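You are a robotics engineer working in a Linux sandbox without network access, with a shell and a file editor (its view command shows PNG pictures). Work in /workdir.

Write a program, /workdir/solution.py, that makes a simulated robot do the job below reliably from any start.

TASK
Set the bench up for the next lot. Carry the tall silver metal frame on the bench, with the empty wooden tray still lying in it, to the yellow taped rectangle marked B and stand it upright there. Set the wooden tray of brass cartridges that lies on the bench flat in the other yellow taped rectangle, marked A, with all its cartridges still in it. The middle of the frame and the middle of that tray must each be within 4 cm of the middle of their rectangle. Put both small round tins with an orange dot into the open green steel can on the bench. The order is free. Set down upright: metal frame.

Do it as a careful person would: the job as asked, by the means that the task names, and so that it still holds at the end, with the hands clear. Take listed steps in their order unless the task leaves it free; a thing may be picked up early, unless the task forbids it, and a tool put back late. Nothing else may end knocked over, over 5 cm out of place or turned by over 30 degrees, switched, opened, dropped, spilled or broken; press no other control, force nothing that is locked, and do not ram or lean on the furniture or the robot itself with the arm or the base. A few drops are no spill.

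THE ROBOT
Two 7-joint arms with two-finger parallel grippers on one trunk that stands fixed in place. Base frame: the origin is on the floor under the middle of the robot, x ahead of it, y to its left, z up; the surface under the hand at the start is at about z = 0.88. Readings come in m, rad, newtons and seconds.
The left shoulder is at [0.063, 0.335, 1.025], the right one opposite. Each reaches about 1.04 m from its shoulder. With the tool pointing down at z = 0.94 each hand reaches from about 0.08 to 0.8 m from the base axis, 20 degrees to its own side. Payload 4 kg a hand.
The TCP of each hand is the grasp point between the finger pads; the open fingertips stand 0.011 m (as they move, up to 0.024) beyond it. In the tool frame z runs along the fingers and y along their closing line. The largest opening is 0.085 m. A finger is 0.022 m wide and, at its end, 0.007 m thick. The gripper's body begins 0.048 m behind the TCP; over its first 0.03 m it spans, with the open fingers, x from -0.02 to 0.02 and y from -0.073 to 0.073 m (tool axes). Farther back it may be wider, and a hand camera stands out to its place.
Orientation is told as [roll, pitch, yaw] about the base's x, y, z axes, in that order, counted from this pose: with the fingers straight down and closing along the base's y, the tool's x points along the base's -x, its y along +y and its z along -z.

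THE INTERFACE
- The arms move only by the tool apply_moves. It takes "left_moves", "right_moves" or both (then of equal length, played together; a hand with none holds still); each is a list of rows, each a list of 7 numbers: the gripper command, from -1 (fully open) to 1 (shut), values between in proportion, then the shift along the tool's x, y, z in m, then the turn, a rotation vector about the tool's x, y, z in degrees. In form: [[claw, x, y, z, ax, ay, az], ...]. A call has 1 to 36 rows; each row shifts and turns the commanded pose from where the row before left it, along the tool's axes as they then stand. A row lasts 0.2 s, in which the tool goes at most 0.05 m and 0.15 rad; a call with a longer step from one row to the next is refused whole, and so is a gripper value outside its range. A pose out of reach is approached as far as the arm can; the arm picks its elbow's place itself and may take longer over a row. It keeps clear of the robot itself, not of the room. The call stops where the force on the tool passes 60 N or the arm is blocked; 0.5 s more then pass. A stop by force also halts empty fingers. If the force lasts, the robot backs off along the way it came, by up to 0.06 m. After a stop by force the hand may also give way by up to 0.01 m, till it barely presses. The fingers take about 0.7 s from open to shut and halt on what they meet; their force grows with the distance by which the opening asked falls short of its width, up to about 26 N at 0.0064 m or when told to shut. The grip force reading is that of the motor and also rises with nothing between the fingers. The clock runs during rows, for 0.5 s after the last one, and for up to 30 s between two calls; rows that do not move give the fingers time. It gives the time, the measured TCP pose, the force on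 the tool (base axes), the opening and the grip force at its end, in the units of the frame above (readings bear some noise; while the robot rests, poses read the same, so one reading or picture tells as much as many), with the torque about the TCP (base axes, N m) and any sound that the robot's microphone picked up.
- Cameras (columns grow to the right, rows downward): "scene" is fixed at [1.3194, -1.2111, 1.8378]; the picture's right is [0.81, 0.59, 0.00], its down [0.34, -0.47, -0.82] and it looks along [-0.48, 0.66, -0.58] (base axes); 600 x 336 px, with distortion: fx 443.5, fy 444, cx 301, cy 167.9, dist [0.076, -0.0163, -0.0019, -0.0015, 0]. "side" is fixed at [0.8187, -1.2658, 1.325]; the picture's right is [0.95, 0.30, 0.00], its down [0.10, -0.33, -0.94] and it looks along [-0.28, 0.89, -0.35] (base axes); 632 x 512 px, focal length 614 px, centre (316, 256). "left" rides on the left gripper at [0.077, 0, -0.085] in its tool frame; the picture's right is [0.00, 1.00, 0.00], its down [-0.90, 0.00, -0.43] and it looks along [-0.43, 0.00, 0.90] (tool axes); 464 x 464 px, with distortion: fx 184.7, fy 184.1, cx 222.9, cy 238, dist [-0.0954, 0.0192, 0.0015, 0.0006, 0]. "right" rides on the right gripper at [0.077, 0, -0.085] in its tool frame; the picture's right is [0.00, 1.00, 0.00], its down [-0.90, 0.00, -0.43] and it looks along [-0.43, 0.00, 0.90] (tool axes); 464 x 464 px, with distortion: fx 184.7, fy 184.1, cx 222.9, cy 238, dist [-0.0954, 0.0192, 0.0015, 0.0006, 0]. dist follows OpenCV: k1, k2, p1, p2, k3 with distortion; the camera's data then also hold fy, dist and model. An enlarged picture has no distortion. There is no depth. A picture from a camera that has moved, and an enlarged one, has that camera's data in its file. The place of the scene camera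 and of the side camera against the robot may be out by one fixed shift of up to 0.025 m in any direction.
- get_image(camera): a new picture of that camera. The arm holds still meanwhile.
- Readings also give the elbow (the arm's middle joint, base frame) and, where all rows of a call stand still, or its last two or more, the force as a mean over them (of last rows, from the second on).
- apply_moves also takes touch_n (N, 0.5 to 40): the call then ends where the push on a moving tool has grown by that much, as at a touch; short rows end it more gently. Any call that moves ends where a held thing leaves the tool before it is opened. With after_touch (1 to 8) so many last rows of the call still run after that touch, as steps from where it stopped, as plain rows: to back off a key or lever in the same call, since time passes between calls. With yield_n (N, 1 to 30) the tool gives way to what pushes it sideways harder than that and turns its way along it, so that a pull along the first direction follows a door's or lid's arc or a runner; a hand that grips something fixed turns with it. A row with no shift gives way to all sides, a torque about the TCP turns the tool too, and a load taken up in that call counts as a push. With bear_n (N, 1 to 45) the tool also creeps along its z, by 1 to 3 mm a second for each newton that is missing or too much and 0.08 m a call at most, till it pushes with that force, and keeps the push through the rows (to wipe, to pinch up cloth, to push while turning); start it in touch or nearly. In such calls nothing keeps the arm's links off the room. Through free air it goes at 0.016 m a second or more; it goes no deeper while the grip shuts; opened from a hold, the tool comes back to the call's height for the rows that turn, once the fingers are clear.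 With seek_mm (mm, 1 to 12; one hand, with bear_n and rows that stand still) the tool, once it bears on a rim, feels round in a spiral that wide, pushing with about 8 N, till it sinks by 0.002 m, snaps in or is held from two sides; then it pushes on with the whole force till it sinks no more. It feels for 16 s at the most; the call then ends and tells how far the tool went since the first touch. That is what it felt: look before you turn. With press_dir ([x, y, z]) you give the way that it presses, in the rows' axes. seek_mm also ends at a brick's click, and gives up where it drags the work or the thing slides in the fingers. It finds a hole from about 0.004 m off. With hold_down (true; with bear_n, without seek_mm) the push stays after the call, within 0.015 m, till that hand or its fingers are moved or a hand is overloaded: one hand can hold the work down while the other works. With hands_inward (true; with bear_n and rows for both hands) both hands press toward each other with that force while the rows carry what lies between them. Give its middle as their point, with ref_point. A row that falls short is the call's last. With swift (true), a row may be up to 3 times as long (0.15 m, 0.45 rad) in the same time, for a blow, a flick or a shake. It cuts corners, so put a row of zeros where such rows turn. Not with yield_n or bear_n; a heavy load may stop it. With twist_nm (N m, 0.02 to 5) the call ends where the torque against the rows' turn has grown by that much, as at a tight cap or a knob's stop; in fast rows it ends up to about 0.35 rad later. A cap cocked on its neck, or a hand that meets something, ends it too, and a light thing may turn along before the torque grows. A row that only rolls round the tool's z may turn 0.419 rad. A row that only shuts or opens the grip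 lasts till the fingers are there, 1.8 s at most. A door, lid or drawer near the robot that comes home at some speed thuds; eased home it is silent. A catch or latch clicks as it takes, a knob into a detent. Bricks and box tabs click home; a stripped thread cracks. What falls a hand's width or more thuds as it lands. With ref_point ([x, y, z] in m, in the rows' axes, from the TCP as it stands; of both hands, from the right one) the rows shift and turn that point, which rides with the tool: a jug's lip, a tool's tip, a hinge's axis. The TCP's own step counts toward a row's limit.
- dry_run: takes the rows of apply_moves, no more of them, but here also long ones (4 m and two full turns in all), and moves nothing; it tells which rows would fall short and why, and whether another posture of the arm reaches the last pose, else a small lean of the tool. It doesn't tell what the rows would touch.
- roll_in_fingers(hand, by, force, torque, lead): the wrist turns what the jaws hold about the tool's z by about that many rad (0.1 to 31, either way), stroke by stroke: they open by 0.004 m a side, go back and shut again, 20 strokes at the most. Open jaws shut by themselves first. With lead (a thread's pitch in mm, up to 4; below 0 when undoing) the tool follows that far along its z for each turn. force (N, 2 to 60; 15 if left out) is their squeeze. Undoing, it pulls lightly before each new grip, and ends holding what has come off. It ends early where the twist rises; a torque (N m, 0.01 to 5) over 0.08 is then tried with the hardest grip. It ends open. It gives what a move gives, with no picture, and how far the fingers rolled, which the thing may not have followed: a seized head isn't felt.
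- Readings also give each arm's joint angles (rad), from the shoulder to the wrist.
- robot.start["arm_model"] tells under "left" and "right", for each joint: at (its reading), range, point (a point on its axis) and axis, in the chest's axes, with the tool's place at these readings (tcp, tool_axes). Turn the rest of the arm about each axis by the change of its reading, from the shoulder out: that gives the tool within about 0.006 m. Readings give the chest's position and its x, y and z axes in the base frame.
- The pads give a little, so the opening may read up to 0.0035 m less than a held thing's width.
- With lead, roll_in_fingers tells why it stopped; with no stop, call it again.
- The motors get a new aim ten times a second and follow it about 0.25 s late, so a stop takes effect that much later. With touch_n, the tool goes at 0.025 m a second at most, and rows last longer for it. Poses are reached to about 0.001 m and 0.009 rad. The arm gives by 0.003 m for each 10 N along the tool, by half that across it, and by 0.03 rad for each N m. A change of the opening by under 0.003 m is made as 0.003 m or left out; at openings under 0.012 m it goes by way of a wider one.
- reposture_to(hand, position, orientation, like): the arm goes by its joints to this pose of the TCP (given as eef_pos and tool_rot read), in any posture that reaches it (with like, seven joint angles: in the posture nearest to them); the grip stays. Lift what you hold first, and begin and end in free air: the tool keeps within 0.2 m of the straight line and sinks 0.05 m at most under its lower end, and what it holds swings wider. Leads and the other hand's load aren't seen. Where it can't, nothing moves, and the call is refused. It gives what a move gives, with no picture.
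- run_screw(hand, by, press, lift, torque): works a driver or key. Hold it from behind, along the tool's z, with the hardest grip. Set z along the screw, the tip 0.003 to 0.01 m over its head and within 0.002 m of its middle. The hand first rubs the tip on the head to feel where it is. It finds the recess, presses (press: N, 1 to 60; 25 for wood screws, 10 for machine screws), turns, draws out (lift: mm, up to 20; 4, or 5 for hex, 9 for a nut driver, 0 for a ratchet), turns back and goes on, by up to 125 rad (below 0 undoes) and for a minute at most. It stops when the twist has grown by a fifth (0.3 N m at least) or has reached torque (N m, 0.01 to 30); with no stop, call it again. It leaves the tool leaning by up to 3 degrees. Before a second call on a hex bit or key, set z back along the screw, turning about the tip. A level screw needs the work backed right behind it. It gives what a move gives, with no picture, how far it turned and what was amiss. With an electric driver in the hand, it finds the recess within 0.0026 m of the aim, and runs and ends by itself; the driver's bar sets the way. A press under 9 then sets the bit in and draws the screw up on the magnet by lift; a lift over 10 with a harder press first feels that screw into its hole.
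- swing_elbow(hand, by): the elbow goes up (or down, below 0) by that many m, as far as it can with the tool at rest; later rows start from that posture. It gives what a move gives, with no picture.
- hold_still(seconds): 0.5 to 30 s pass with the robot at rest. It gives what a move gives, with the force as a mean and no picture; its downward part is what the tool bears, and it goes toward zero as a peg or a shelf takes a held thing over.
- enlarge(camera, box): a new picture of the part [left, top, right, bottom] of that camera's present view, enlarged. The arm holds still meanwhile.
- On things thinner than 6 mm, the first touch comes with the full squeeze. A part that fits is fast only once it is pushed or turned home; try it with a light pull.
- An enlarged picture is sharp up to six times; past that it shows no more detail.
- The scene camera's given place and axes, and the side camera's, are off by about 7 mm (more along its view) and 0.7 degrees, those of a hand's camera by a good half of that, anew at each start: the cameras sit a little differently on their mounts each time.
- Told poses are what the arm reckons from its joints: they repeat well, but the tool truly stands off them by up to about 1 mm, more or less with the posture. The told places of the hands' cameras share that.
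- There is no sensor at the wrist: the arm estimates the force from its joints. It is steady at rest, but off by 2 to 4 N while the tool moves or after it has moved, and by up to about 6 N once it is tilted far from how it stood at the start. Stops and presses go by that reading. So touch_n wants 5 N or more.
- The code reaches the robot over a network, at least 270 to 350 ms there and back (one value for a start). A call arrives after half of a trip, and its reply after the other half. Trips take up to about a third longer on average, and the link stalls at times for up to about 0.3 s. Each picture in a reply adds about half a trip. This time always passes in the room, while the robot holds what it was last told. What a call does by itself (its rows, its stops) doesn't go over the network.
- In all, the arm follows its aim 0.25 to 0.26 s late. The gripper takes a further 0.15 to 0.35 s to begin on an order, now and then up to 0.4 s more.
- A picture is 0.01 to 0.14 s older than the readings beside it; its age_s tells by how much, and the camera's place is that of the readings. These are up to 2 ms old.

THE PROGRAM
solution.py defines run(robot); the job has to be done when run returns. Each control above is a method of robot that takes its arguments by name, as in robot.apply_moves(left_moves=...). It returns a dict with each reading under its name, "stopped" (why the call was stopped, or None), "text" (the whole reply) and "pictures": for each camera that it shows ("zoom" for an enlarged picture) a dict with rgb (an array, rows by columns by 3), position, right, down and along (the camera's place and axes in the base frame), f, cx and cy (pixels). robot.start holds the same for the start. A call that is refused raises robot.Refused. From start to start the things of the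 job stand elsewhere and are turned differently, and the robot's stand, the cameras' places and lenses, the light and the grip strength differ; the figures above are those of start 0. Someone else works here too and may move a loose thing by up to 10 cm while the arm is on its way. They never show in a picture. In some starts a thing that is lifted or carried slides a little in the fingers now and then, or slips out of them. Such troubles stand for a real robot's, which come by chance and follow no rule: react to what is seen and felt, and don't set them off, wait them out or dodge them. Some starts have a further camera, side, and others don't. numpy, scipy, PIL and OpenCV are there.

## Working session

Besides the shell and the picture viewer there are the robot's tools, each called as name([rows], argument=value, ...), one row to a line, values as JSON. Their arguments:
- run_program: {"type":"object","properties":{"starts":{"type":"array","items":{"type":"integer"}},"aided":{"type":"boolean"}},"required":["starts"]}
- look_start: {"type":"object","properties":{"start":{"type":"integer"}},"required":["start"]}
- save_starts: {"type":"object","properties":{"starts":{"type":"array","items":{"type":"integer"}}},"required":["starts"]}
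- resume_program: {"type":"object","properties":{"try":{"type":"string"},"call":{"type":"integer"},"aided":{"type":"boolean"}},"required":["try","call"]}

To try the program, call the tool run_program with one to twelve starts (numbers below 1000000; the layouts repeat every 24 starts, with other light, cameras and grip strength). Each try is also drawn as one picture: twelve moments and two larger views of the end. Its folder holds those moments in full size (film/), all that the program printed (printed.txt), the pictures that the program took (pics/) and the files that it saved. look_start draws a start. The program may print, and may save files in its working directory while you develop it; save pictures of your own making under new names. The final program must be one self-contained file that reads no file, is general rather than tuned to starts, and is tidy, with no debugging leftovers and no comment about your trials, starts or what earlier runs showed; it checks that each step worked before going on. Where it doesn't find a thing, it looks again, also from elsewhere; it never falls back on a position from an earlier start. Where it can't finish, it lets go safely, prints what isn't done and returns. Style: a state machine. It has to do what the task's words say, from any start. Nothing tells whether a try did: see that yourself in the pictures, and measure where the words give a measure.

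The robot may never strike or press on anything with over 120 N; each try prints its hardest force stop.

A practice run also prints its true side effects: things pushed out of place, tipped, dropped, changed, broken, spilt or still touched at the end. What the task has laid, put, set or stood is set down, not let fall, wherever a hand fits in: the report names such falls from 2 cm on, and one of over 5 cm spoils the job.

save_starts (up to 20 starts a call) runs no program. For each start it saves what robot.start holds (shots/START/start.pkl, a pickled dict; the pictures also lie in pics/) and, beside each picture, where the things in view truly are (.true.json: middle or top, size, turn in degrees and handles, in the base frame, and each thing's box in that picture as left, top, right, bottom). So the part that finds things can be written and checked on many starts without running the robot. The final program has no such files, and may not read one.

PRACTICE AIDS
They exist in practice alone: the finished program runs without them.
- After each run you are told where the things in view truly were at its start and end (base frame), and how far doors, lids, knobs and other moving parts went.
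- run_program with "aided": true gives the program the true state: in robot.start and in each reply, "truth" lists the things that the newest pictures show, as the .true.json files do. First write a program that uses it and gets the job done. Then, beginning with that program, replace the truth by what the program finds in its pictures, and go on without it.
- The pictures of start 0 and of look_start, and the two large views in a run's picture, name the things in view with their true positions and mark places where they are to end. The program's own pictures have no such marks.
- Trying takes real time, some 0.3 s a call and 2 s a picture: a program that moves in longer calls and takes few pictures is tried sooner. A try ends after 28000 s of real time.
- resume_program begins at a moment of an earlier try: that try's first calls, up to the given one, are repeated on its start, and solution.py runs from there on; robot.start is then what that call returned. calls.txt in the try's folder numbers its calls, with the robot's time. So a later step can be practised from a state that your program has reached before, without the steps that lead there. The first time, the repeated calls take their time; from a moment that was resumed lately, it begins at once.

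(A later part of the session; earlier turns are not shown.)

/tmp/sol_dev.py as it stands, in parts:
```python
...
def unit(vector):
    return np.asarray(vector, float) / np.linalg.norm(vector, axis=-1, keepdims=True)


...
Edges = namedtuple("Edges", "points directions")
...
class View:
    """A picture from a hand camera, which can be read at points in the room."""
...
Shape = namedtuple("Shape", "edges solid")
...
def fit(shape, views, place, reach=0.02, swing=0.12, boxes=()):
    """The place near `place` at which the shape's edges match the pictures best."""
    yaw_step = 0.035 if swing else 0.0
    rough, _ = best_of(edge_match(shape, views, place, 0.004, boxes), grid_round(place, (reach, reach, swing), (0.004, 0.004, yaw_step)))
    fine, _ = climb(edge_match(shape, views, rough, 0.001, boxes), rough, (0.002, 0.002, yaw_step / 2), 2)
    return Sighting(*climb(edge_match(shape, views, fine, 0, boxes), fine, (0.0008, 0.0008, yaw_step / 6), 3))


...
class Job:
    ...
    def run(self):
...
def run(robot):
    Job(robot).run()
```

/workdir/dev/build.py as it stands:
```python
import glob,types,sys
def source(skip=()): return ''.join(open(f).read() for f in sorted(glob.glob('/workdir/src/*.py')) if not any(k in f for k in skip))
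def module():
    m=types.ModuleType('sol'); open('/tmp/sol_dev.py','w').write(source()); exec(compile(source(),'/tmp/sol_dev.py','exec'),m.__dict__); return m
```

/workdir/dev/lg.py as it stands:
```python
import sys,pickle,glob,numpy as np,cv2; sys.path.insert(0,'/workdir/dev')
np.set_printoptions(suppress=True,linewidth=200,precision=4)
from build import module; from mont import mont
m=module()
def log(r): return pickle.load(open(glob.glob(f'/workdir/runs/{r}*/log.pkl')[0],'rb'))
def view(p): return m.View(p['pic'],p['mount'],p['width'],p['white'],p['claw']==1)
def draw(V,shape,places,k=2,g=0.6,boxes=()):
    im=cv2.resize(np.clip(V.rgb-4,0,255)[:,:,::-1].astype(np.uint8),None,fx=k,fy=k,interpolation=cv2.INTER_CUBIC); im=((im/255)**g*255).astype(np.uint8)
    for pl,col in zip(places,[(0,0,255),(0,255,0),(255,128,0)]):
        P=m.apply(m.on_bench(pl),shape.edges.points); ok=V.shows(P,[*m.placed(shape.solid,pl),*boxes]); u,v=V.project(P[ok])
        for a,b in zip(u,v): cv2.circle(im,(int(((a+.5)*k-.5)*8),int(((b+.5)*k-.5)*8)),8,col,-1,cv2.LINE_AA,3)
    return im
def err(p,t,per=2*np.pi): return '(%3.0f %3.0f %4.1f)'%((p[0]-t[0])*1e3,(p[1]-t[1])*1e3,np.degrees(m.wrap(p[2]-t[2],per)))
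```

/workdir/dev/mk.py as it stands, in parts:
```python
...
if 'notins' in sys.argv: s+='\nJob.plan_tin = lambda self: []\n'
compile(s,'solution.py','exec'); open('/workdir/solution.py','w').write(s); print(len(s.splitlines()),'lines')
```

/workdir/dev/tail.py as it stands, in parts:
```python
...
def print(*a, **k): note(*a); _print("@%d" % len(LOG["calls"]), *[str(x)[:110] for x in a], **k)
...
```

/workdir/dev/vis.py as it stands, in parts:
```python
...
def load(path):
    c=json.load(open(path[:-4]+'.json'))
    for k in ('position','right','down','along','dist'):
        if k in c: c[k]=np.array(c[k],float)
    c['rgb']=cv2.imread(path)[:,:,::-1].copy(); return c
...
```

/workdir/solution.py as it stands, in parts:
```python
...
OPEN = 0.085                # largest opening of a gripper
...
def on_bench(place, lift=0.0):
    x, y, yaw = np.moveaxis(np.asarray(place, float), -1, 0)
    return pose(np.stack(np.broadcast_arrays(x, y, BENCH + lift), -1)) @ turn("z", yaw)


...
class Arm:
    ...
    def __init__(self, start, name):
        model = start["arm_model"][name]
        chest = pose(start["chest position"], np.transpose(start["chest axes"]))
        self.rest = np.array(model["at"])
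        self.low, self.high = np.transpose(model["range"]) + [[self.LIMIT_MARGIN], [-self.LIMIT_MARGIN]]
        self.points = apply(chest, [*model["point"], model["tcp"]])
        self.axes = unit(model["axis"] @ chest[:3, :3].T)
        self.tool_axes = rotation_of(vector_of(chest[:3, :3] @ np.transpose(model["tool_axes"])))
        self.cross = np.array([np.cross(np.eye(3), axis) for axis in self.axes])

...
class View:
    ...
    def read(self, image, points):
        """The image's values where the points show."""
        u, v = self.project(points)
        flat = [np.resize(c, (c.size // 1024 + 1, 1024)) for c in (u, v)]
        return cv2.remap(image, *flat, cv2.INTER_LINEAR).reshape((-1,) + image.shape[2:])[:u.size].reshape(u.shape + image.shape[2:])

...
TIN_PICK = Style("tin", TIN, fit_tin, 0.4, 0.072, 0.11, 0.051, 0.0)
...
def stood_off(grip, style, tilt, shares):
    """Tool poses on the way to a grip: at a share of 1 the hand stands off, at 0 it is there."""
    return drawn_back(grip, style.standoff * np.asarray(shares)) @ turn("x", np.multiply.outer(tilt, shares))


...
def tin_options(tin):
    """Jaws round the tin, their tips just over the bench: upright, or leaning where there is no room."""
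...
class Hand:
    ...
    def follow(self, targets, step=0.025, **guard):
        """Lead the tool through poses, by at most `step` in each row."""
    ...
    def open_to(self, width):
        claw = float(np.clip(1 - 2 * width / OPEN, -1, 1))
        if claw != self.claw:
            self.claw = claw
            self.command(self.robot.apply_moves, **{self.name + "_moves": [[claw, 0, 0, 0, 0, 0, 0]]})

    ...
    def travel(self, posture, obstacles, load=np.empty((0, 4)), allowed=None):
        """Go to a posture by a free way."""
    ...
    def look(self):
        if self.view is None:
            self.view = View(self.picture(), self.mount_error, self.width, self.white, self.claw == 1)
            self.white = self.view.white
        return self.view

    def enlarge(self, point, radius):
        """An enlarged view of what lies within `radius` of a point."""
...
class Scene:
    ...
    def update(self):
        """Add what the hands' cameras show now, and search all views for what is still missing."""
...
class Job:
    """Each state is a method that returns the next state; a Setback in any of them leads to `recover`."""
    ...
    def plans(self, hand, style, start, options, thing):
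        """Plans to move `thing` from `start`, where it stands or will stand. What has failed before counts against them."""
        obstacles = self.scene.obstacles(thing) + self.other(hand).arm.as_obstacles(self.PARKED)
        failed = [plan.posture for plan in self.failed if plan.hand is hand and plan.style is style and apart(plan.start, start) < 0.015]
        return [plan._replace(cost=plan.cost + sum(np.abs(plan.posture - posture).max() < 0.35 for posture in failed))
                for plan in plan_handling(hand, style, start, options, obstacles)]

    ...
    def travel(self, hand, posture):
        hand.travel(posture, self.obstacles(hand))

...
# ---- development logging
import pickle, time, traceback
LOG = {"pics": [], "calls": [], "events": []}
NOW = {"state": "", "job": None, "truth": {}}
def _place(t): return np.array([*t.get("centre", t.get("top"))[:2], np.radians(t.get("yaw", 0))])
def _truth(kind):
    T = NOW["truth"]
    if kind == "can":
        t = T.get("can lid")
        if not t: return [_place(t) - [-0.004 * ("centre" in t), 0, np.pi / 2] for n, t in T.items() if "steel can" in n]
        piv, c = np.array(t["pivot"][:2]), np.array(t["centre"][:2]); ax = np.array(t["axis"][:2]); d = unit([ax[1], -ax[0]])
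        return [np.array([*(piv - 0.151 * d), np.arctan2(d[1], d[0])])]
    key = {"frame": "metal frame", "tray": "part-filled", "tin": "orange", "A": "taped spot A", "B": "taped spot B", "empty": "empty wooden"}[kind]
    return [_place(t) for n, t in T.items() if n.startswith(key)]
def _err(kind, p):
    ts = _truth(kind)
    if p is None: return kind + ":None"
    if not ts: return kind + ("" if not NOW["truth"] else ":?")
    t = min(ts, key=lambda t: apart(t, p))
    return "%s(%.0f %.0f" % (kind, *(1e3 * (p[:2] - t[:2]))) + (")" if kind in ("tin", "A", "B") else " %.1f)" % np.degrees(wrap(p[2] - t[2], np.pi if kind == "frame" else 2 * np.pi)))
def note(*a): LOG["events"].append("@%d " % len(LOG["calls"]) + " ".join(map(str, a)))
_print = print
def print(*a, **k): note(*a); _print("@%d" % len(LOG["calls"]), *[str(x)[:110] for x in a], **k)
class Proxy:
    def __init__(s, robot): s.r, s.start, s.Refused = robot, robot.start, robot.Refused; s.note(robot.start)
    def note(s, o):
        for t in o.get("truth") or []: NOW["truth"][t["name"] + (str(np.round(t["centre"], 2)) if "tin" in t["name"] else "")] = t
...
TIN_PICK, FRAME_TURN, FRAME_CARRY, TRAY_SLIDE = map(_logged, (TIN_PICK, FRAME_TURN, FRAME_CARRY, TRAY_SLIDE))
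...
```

View /workdir/v/t.png

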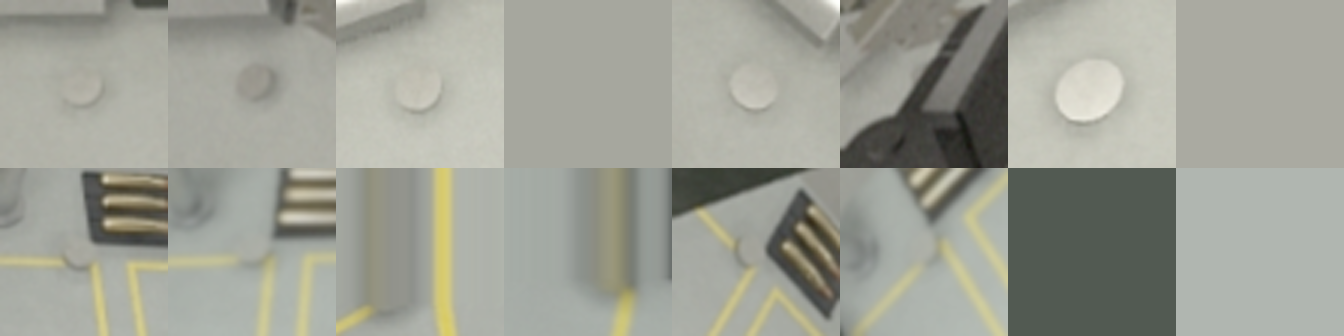

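```bash
cd /workdir && cat > dev/slips.py <<'E'
from lg import *
for d in sorted(sum((glob.glob(f'/workdir/runs/{a}*') for a in sys.argv[1:]),[])):
    if not glob.glob(d+'/log.pkl'): continue
    L=pickle.load(open(d+'/log.pkl','rb')); C=L['calls']; run=None
    for n,(st,name,kw,o) in enumerate(C,1):
        if 'left_eef_pos' not in o or name in('get_image','enlarge'): continue
        p=np.array(o['left_eef_pos']); R=m.Rotation.from_euler('xyz',o['left_tool_rot']).as_matrix()
        if st=='grasp': run=dict(t=o['t'],p=p,len=0,zmax=0,tilt=0,w=[o['left_gripper_width']],p0=p)
        if st in('bring_tin','lower_tin') and run:
            run['len']+=np.linalg.norm(p-run['p']); run['p']=p; run['zmax']=max(run['zmax'],p[2]-0.88); tilt=np.degrees(np.arccos(R[2,2])); run['tilt']=max(run['tilt'],tilt)
            slip='left the tool' in (o['stopped'] or '')
            if slip or (st=='lower_tin' and o['left_gripper_width']>0.058):
                print(d[-11:],n,'SLIP' if slip else '    ','t %4.1f len %.2f zmax %.2f tiltmax %3.0f'%(o['t']-run['t'],run['len'],run['zmax'],run['tilt']),'w %.4f %.4f'%(run['w'][0],run['w'][-1]),('at %s tilt %.0f'%(np.round(p,2),tilt)) if slip else ''); run=None
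            else: run['w'].append(o['left_gripper_width'])
E
python3 dev/slips.py 017 02 | awk '/SLIP/ || $7>0.95 || $11>50'
```

```text
017_start10 39 SLIP t  2.1 len 0.09 zmax 0.11 tiltmax   0 w 0.0504 0.0504 at [0.49 0.14 0.99] tilt 0
017_start10 69      t 27.5 len 1.29 zmax 0.30 tiltmax  39 w 0.0519 0.0508 
017_start10 103      t 29.2 len 1.01 zmax 0.28 tiltmax  40 w 0.0504 0.0504 
017_start20 113      t 37.3 len 1.48 zmax 0.28 tiltmax  82 w 0.0504 0.0500 
017_start20 267      t 35.5 len 1.44 zmax 0.42 tiltmax  93 w 0.0520 0.0517 
/017_start7 46      t 27.8 len 1.04 zmax 0.26 tiltmax  41 w 0.0516 0.0516 
/017_start7 105      t 33.9 len 1.30 zmax 0.25 tiltmax  39 w 0.0516 0.0516 
020_start24 39      t 26.0 len 0.83 zmax 0.26 tiltmax  33 w 0.0507 0.0507 
020_start24 70      t 28.3 len 0.83 zmax 0.25 tiltmax  33 w 0.0521 0.0521 
020_start25 31 SLIP t  1.8 len 0.07 zmax 0.09 tiltmax   0 w 0.0508 0.0508 at [0.48 0.31 0.97] tilt 0
020_start25 58      t 25.7 len 0.69 zmax 0.26 tiltmax  29 w 0.0503 0.0503 
020_start25 83 SLIP t  1.7 len 0.06 zmax 0.08 tiltmax   0 w 0.0508 0.0508 at [0.56 0.5  0.96] tilt 0
020_start25 110      t 25.9 len 0.87 zmax 0.32 tiltmax  32 w 0.0500 0.0500 
020_start26 37      t 25.9 len 0.78 zmax 0.26 tiltmax  29 w 0.0520 0.0512 
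020_start26 68      t 27.3 len 0.76 zmax 0.30 tiltmax  36 w 0.0503 0.0503 
020_start27 38      t 26.0 len 0.79 zmax 0.28 tiltmax  27 w 0.0515 0.0515 
020_start27 68      t 26.6 len 0.81 zmax 0.31 tiltmax  37 w 0.0520 0.0520 
020_start28 37      t 24.7 len 0.70 zmax 0.29 tiltmax  29 w 0.0508 0.0508 
020_start28 67      t 27.0 len 0.78 zmax 0.28 tiltmax  38 w 0.0512 0.0512 
020_start29 40      t 26.0 len 0.69 zmax 0.27 tiltmax  29 w 0.0521 0.0521 
020_start29 72      t 25.9 len 0.79 zmax 0.28 tiltmax  30 w 0.0508 0.0505 
021_start30 36      t 25.3 len 0.77 zmax 0.30 tiltmax  31 w 0.0521 0.0521 
021_start30 95 SLIP t  2.1 len 0.10 zmax 0.12 tiltmax   0 w 0.0505 0.0505 at [0.5  0.27 1.  ] tilt 0
021_start30 124      t 25.1 len 0.71 zmax 0.27 tiltmax  34 w 0.0505 0.0502 
021_start31 46      t 29.7 len 1.05 zmax 0.27 tiltmax  40 w 0.0515 0.0515 
021_start31 129      t 31.2 len 1.21 zmax 0.28 tiltmax  39 w 0.0520 0.0520 
021_start32 41      t 25.2 len 0.81 zmax 0.29 tiltmax  38 w 0.0516 0.0516 
021_start32 154      t 26.2 len 0.73 zmax 0.27 tiltmax  41 w 0.0520 0.0520 
021_start33 53      t 22.8 len 0.83 zmax 0.29 tiltmax  39 w 0.0521 0.0521 
021_start33 90      t 23.2 len 0.80 zmax 0.25 tiltmax  36 w 0.0515 0.0515 
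021_start34 46      t 33.5 len 1.27 zmax 0.30 tiltmax  48 w 0.0504 0.0504 
021_start34 80      t 30.0 len 1.01 zmax 0.28 tiltmax  40 w 0.0504 0.0504 
021_start35 59      t 25.2 len 0.81 zmax 0.30 tiltmax  32 w 0.0520 0.0520 
021_start35 91      t 29.4 len 0.91 zmax 0.27 tiltmax  44 w 0.0520 0.0520 
021_start36 43      t 26.7 len 0.81 zmax 0.28 tiltmax  30 w 0.0504 0.0504 
021_start36 76      t 24.7 len 0.64 zmax 0.26 tiltmax  26 w 0.0508 0.0508 
021_start37 41      t 26.4 len 0.77 zmax 0.28 tiltmax  30 w 0.0508 0.0508 
021_start37 74      t 32.8 len 0.88 zmax 0.30 tiltmax  31 w 0.0504 0.0504 
021_start38 40      t 26.5 len 0.76 zmax 0.28 tiltmax  27 w 0.0504 0.0500 
021_start38 70      t 27.0 len 0.81 zmax 0.28 tiltmax  32 w 0.0517 0.0504 
021_start39 86 SLIP t  2.2 len 0.10 zmax 0.12 tiltmax   0 w 0.0519 0.0519 at [0.47 0.2  1.  ] tilt 0
021_start39 125      t 22.8 len 0.69 zmax 0.26 tiltmax  28 w 0.0517 0.0512 
021_start39 171      t 28.8 len 0.87 zmax 0.25 tiltmax  34 w 0.0508 0.0500 
021_start40 41 SLIP t  2.3 len 0.11 zmax 0.13 tiltmax   0 w 0.0512 0.0512 at [0.55 0.48 1.01] tilt 0
021_start40 72      t 25.4 len 0.79 zmax 0.30 tiltmax  32 w 0.0520 0.0508 
021_start40 114      t 31.8 len 1.43 zmax 0.32 tiltmax  47 w 0.0512 0.0500 
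021_start41 68      t 24.2 len 0.72 zmax 0.26 tiltmax  28 w 0.0517 0.0517 
021_start41 100      t 25.5 len 0.71 zmax 0.25 tiltmax  20 w 0.0513 0.0513 
022_start42 33 SLIP t  7.6 len 0.18 zmax 0.17 tiltmax   6 w 0.0520 0.0520 at [0.63 0.4  1.05] tilt 6
022_start42 232      t 28.0 len 0.85 zmax 0.25 tiltmax  27 w 0.0520 0.0520 
022_start43 50      t 51.4 len 2.26 zmax 0.57 tiltmax  91 w 0.0520 0.0508 
022_start43 110 SLIP t 30.9 len 0.87 zmax 0.43 tiltmax  88 w 0.0503 0.0500 at [0.89 0.03 1.18] tilt 53
022_start45 36 SLIP t  1.8 len 0.07 zmax 0.09 tiltmax   0 w 0.0516 0.0516 at [0.52 0.1  0.97] tilt 0
022_start45 66      t 24.7 len 0.75 zmax 0.27 tiltmax  28 w 0.0505 0.0500 
022_start45 100      t 25.3 len 0.72 zmax 0.25 tiltmax  22 w 0.0508 0.0508 
022_start46 37      t 24.6 len 0.76 zmax 0.27 tiltmax  29 w 0.0519 0.0519 
022_start46 68      t 24.5 len 0.76 zmax 0.32 tiltmax  23 w 0.0500 0.0500 
022_start47 35 SLIP t  2.0 len 0.07 zmax 0.09 tiltmax   0 w 0.0504 0.0504 at [0.48 0.17 0.97] tilt 0
022_start47 63      t 25.8 len 0.74 zmax 0.28 tiltmax  29 w 0.0504 0.0500 
022_start47 112      t 26.9 len 0.87 zmax 0.25 tiltmax  36 w 0.0508 0.0508 
022_start68 41      t 34.2 len 1.38 zmax 0.45 tiltmax  92 w 0.0511 0.0511 
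022_start68 78      t 38.5 len 1.66 zmax 0.46 tiltmax  91 w 0.0507 0.0507 
```

```bash
cd /workdir && cat dev/x_tail.py | head -50; cat dev/build.py; sed -n '30,36p' runs/022_start42/calls.txt | cut -c1-150;  sed -n '108,113p' runs/022_start43/calls.txt | cut -c1-150; grep -v -- '->' runs/022_start68/events.txt | cut -c1-120 | grep "room\|fit can"; cat dev/t_plan.py
```

```text
def run(robot):
    np.set_printoptions(suppress=True,precision=2,linewidth=200)
    R=dict(robot.start); H={n:Hand(robot,R,n) for n in ('left','right')}
    S=np.array(Job.OVERLOOKS[0])
    for h in H.values(): h.reposture(S)
    H['left'].reposture(S+[-1,0,0,0,0,0,0])
    h=H['right']; a=h.arm
    q0=np.array([-0.27,0.81,-1.38,0.75,-0.19,1.64,-0.24]); q=np.array([-0.28,1.37,-1.62,0.7,-0.11,1.66,-0.19])
    q0[0]-=0.3; q[0]-=0.3
    T=a.tool(q)
    def swivel(q,d):
        for _ in range(int(abs(d)/0.02)):
            n=np.linalg.svd(a.jacobian(q)[0])[2][0,6]; n*=np.sign(n[2])
            q=a.step(q[None]+np.sign(d)*0.02*n,T)[0][0]
        return q
    def go(q,show=True):
        P=a.chain(q)[0][0]
        try: h.reposture(q); s='d %.2f elz %.3f'%(np.abs(h.posture-q).max(),R['right_elbow'][2])
        except Setback as e: s='REFUSED'
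        if show: print('q2,3',q[1:3],'el %.3f tcp %.3f'%(P[3,2],P[7,2]),s)
    go((S+q0)/2,False); go(q0,False)
    for d in (-0.4,-0.2,0,0,0.2,0.4,0.6,0.8):
        go(swivel(q,d)); go(q0,False)
    print('small steps')
    for t in np.linspace(0,1,6)[1:]: go(q0+t*(q-q0))
import glob,types,sys
def source(skip=()): return ''.join(open(f).read() for f in sorted(glob.glob('/workdir/src/*.py')) if not any(k in f for k in skip))
def module():
    m=types.ModuleType('sol'); open('/tmp/sol_dev.py','w').write(source()); exec(compile(source(),'/tmp/sol_dev.py','exec'),m.__dict__); return m
30 63.3 s get_image
31 65.5 s apply_moves
32 67.9 s apply_moves
33 73.1 s reposture_to
34 74.9 s apply_moves
35 77.1 s reposture_to
36 79.2 s reposture_to
108 260.6 s reposture_to
109 263.9 s reposture_to
110 265.8 s reposture_to
111 267.7 s apply_moves
112 270.7 s reposture_to
113 273.2 s reposture_to
@22   fit can(3 2 -0.1) q0.80 views 1
@31   entry room [ 1. 67.] drop 0.028
@39   fit can(5 2 0.0) q0.74 views 1
@39   entry room [ 1. 67.] drop 0.031
@68   entry room [ 1. 67.] drop 0.028
@76   fit can(5 2 0.0) q0.75 views 1
@76   entry room [ 1. 67.] drop 0.030
import sys,time,types; sys.path.insert(0,'/workdir/dev')
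from lg import *; from truth import *; from feas import canpose
def pl(p): return np.array([p[0],p[1],np.radians(p[2]) if len(p)>2 else 0])
def job_for(s):
    st=dict(surv(s)['start']); t=truth(s)
    for h in ('left','right'): st[h+'_joint angles']=list(m.Job.OVERLOOKS[0])
    J=m.Job(types.SimpleNamespace(start=st)); S=J.scene
    S.can=pl(canpose(s)); S.frame=pl(t['frame']); S.tray=pl(t['tray']); B=np.array([*t['B'][:2],0]); A=np.array([*t['A'][:2],0])
    S.tins=[pl(x) for x in t['tins']]; S.rectangles=[B,A]; S.spots={'A':A,'B':B}; return J
def lever(p):
    T=m.on_bench(m.course(p.start,p.option),p.style.lift); P=np.concatenate([m.stood_off(m.on_bench(p.start)@p.option.grip,p.style,p.option.tilt,np.linspace(1,0,4)),T@p.option.grip])
    w,_=p.hand.arm.track(p.posture[None],P[None]); return p.hand.arm.wrist_lever(w[0,4:],T[:,:3,3]).max()
if __name__=='__main__':
  for s in map(int,sys.argv[1].split(',')):
    J=job_for(s); S=J.scene; out=[]; t0=time.time()
    while S.tins:
        P=J.plan_tin()
        if not P: out.append('tin NONE'); S.tins=[]; break
        out.append('tin %.1f'%P[0].cost); S.tins=[t for t in S.tins if t is not P[0].start]
    for k in range(3):
        P=J.plan_frame()
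        if not P:
            if not S.in_place(S.frame,'B'): out.append('frame NONE')
            break
        p=P[0]; S.frame=p.option.goal; out.append('%s %s %.1f lev %.3f'%('turn' if p.style is m.FRAME_TURN else 'carry',p.hand.name[0],p.cost,lever(p))+(' (%.2f %.2f %.0f)'%(*S.frame[:2],np.degrees(m.wrap(S.frame[2],np.pi))) if p.style is m.FRAME_TURN else ' skew %.0f'%np.degrees(m.wrap(S.frame[2]-np.pi/2,np.pi))))
    P=J.plan_tray(); out.append('tray %s %.1f'%(P[0].hand.name[0],P[0].cost) if P else 'tray NONE')
    print(s,' | '.join(out),'%.0fs'%(time.time()-t0),flush=True)
```

```bash
cd /workdir && cat > dev/x1.py <<'E'
import sys; sys.path.insert(0,'/workdir/dev')
from lg import *; from build import source
r,P=sys.argv[1],eval(sys.argv[2]); L=log(r); st=L['start']
p={q['hand']:q for q in L['pics'] if q['state']=='survey'}; sc=[q for q in L['pics'] if q['state']=='grasp'][0]['scene']
tail='''
import pickle
from numpy import array, float32
def run(robot):
    import types
    start=dict(robot.start); start.update(%r)
    class R:
        Refused=robot.Refused
        def __getattr__(s,n): return getattr(robot,n)
    R.start=start; J=Job(R()); S=J.scene; out=[]
    for h in J.hands: h.mount_error,h.white=%r[h.name]
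    S.frame,S.tray,S.can,S.rectangles=%r
    P=np.array([*%r,0.894])
    def keep(tag,V): V.layers={}; out.append((tag,V.__dict__))
    for h in J.hands: J.travel(h,J.OVERLOOKS[0]); h.open_to(OPEN)
    for h in J.hands:
        keep(h.name,h.look())
        for rad in (0.3,0.2,0.07): keep(h.name+str(rad),h.enlarge(P+[0.3*rad,0.2*rad,0],rad))
    h=J.hands[0]; J.travel(J.hands[1],J.PARKED); t=np.array([*P[:2],0]); plans=J.plans(h,TIN_PICK,t,tin_options(t),t); print(len(plans))
    if plans:
        pl=plans[0]; h.open_to(0.072); J.travel(h,pl.posture)
        for sh in (1,0.55,0):
            h.follow(stood_off(on_bench(t)@pl.option.grip,TIN_PICK,0,[sh]),touch_n=10); keep('close%%s'%%sh,h.look())
    pickle.dump((P,out),open('x.pkl','wb'))
'''%({k:st[k] for k in ('arm_model','chest position','chest axes')},{k:(q['mount'],q['white']) for k,q in p.items()},(sc['frame'],sc['tray'],sc['can'],sc['rectangles']),P)
open('/workdir/solution.py','w').write(source()+tail.replace('np.float64','float'))
E
python3 dev/x1.py 022_start42 "(0.588,0.444)" && python3 -c "compile(open('/workdir/solution.py').read(),'s','exec')"
```

```text
(no output)
```

resume_program(try="022_start42", call=34)

```text
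start 42: the program ran to its end; ended at 107 s after 23 calls; force stops 0; side effects: none; picture: runs/023_start42/film.png
truly, at the start (base frame, m): metal frame middle [0.627, 0.074, 1.045], turned -175.0 degrees; taped spot B top [0.85, 0.07, 0.88], turned -90.0 degrees; part-filled wooden tray middle [0.716, -0.564, 0.893], turned -5.0 degrees; taped spot A top [0.85, -0.2, 0.88], turned -90.0 degrees; orange-dot desiccant tin middle [0.466, 0.059, 0.887], turned 166.0 degrees; orange-dot desiccant tin middle [0.603, 0.456, 0.887], turned 94.0 degrees
truly, at the end (base frame, m): metal frame middle [0.627, 0.074, 1.045], turned -175.0 degrees; taped spot B top [0.85, 0.07, 0.88], turned -90.0 degrees; part-filled wooden tray middle [0.716, -0.564, 0.893], turned -5.0 degrees; taped spot A top [0.85, -0.2, 0.88], turned -90.0 degrees; orange-dot desiccant tin middle [0.466, 0.059, 0.887], turned 166.0 degrees; orange-dot desiccant tin middle [0.638, 0.477, 0.887], turned 9.0 degrees; bench scale tare button middle [0.712, 0.47, 0.944], slid to -0.0 (shut 0.0, open 0.002); left bench drawer middle [0.549, 0.55, 0.752], slid to 0.0 (shut 0.0, open 0.36); lot 2208 steel can middle [0.846, 0.31, 0.971], turned 90.0 degrees; bench scale middle [0.885, 0.53, 1.06], turned -90.0 degrees; empty wooden tray middle [0.627, 0.074, 0.897], turned -175.0 degrees
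truly, parts that move: bench scale tare button slides from 0 (shut) to 2 (open) mm: -0 at the start, -0 to -0 on the way, -0 at the end; left bench drawer slides from 0 (shut) to 360 (open) mm: 0 at the start, 0 to 0 on the way, 0 at the end; can lid turns from 0 (shut) to 103 (open) degrees: 103 at the start, 103 to 103 on the way, 103 at the end
120
```

```bash
cd /workdir && python3 dev/x1.py 022_start43 "(0.958,-0.013)"
```

```text
(no output)
```

resume_program(try="022_start43", call=111)

```text
start 43: the program ran to its end; ended at 297 s after 17 calls; force stops 0; side effects: none; picture: runs/024_start43/film.png
truly, at the start (base frame, m): metal frame middle [0.49, -0.019, 1.045], turned -134.0 degrees; taped spot B top [0.8, 0.07, 0.88], turned -90.0 degrees; part-filled wooden tray middle [0.594, -0.608, 0.893], turned -100.0 degrees; taped spot A top [0.8, -0.2, 0.88], turned -90.0 degrees; orange-dot desiccant tin middle [0.476, 0.182, 0.887], turned 29.0 degrees; orange-dot desiccant tin middle [0.524, 0.283, 0.887], turned 178.0 degrees; can lid middle [0.66, 0.304, 1.209], turned to 103.0 degrees (shut 0.0, open 103.0); can latch middle [0.668, 0.303, 1.372], turned to -0.0 degrees (shut 0.0, open 70.0); empty wooden tray middle [0.49, -0.019, 0.897], turned -134.0 degrees
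truly, at the end (base frame, m): metal frame middle [0.49, -0.019, 1.045], turned -134.0 degrees; taped spot B top [0.8, 0.07, 0.88], turned -90.0 degrees; part-filled wooden tray middle [0.594, -0.608, 0.893], turned -100.0 degrees; taped spot A top [0.8, -0.2, 0.88], turned -90.0 degrees; orange-dot desiccant tin middle [0.982, -0.021, 0.893], turned 175.0 degrees; orange-dot desiccant tin middle [0.797, 0.335, 0.891], turned 154.0 degrees; can latch middle [0.668, 0.303, 1.372], turned to -0.0 degrees (shut 0.0, open 70.0); can lid middle [0.66, 0.304, 1.209], turned to 103.0 degrees (shut 0.0, open 103.0)
truly, parts that move: can lid turns from 0 (shut) to 103 (open) degrees: 103 at the start, 103 to 103 on the way, 103 at the end; can latch turns from 0 (shut) to 70 (open) degrees: -0 at the start, -0 to -0 on the way, -0 at the end; bench scale tare button slides from 0 (shut) to 2 (open) mm: -0 at the start, -0 to -0 on the way, -0 at the end; left bench drawer slides from 0 (shut) to 360 (open) mm: 0 at the start, 0 to 0 on the way, 0 at the end; reset button slides from 0 (shut) to 4 (open) mm: -0 at the start, -0 to -0 on the way, -0 at the end; tray belt start button slides from 0 (shut) to 4 (open) mm: -0 at the start, -0 to -0 on the way, -0 at the end; blue belt start button slides from 0 (shut) to 4 (open) mm: -0 at the start, -0 to -0 on the way, -0 at the end; tray belt stop button slides from 0 (shut) to 4 (open) mm: -0 at the start, -0 to -0 on the way, -0 at the end
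0
```

```bash
cd /workdir && cat > dev/v6.py <<'E'
from lg import *
rows=[]
for r in ('023_start42','024_start43'):
    P,out=pickle.load(open(f'/workdir/runs/{r}/x.pkl','rb')); row=[]
    for tag,d in out:
        if tag in('left0.2','right0.2','left0.07','close1','close0.55','right0.07'):
            im=((np.clip(d['rgb']-4,0,255)[:,:,::-1]/255)**0.7*255).astype(np.uint8); print(r,tag,im.shape); row.append(cv2.resize(im,(330,330),interpolation=cv2.INTER_AREA))
    rows.append(row)
a=rows[0]; b=rows[1]
cv2.imwrite('/workdir/v/t.png',np.vstack([np.hstack([a[0],a[2],a[4],a[5]]),np.hstack(b)]))
E
python3 dev/v6.py
```

```text
023_start42 left0.2 (464, 464, 3)
023_start42 left0.07 (464, 464, 3)
023_start42 right0.2 (464, 464, 3)
023_start42 right0.07 (464, 464, 3)
023_start42 close1 (464, 464, 3)
023_start42 close0.55 (464, 464, 3)
024_start43 left0.2 (464, 464, 3)
024_start43 left0.07 (464, 464, 3)
024_start43 right0.2 (464, 464, 3)
024_start43 right0.07 (464, 464, 3)
```

View /workdir/v/t.png

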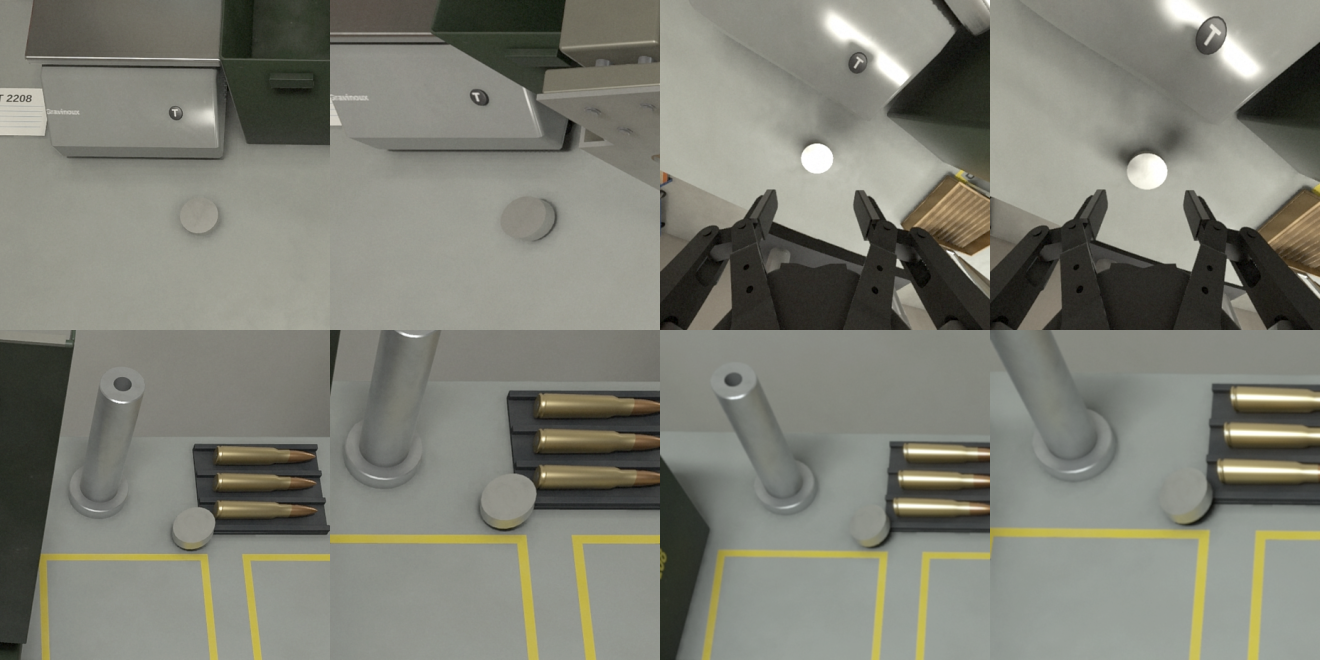

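```bash
cd /workdir && cat > dev/t_disc.py <<'E'
from lg import *
import time
def mk(d): V=m.View.__new__(m.View); V.__dict__=d; return V
def shape(r,h=0.014): R=m.RING*r; return m.Shape(m.Edges(R+[0,0,h],m.unit(np.cross(R,[0,0,1]))),[])
data={}
for r,T in (('023_start42',(0.638,0.477)),('024_start43',(0.982,-0.021))):
    P,out=pickle.load(open(f'/workdir/runs/{r}/x.pkl','rb'))
    for tag,d in out:
        V=mk(d); data[r,tag]=V,np.array([*T,0]); s=''
        for rad in (0.023,0.024,0.025,0.026,0.027):
            f=m.fit(shape(rad),[V],np.array([*T,0]),0.016,0); s+=' %s %.2f'%(err(f.place,[*T,0])[:-6]+')',f.quality)
        print(r,'%-10s'%tag,s)
E
python3 dev/t_disc.py
```

```text
023_start42 left        (-18  23) 0.10 (-17  24) 0.10 (-26  10) 0.12 (-26  10) 0.13 (-25  10) 0.12
023_start42 left0.3     (  7  11) 0.10 (  6  11) 0.10 (  7  14) 0.09 (  6  14) 0.09 (  2  19) 0.10
023_start42 left0.2     (  9 -13) 0.13 (  8 -16) 0.14 (  7 -17) 0.14 (  6 -22) 0.14 (  5 -13) 0.13
023_start42 left0.07    (  9 -14) 0.13 (  8 -20) 0.15 (  7 -11) 0.16 (  7 -20) 0.14 (  4 -20) 0.13
023_start42 right       (-17   9) 0.23 (-18   9) 0.22 (-18   9) 0.21 (-18  12) 0.21 (-19  14) 0.21
023_start42 right0.3    ( 16  -9) 0.13 ( 11 -20) 0.11 ( 14 -21) 0.12 ( 14 -21) 0.12 (  9 -17) 0.12
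023_start42 right0.2    ( 16  -4) 0.13 ( 12  -8) 0.12 ( 14 -11) 0.13 ( 12  -2) 0.12 ( 11 -13) 0.12
023_start42 right0.07   ( 16  -3) 0.14 ( 13  -9) 0.13 ( 14  -8) 0.15 ( 12  -2) 0.14 ( 12  -1) 0.14
023_start42 close1      ( -6  16) 0.10 ( -4  18) 0.10 ( -4  18) 0.11 ( -6  19) 0.10 (-12  18) 0.10
023_start42 close0.55   ( -7  16) 0.12 ( -5  16) 0.11 ( -5  16) 0.12 (  0  14) 0.10 (  6   2) 0.11
023_start42 close0      (-16  13) 0.16 ( -2  -2) 0.31 (  0  -2) 0.70 ( -0  -2) 0.78 (  1  -2) 0.39
024_start43 left        (  5   4) 0.59 (  5   4) 0.60 (  5   5) 0.60 (  5   5) 0.59 (  6   4) 0.56
024_start43 left0.3     (  8  -2) 0.45 (  8  -1) 0.48 (  7  -1) 0.47 (  6   1) 0.45 (  4   5) 0.43
024_start43 left0.2     (-14  11) 0.35 (-13  11) 0.37 (-12  11) 0.36 (-10   6) 0.40 (-11   8) 0.41
024_start43 left0.07    (-14  11) 0.35 (-13  11) 0.38 ( -9   9) 0.38 ( -8  10) 0.39 (-11   9) 0.40
024_start43 right       ( 13   5) 0.30 ( 13   6) 0.29 ( 13   6) 0.28 (  2  11) 0.28 (  3  10) 0.29
024_start43 right0.3    (-10  -5) 0.30 (-10  -2) 0.32 ( -9  -2) 0.33 ( -8  -2) 0.34 ( -8  -2) 0.35
024_start43 right0.2    ( -3  -3) 0.34 ( -2  -4) 0.34 ( -2  -2) 0.36 ( -0  -1) 0.36 (  1  -1) 0.35
024_start43 right0.07   ( -4  -4) 0.35 ( -8  -5) 0.32 ( -7  -4) 0.32 ( -1  -2) 0.35 (  0  -1) 0.36
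```

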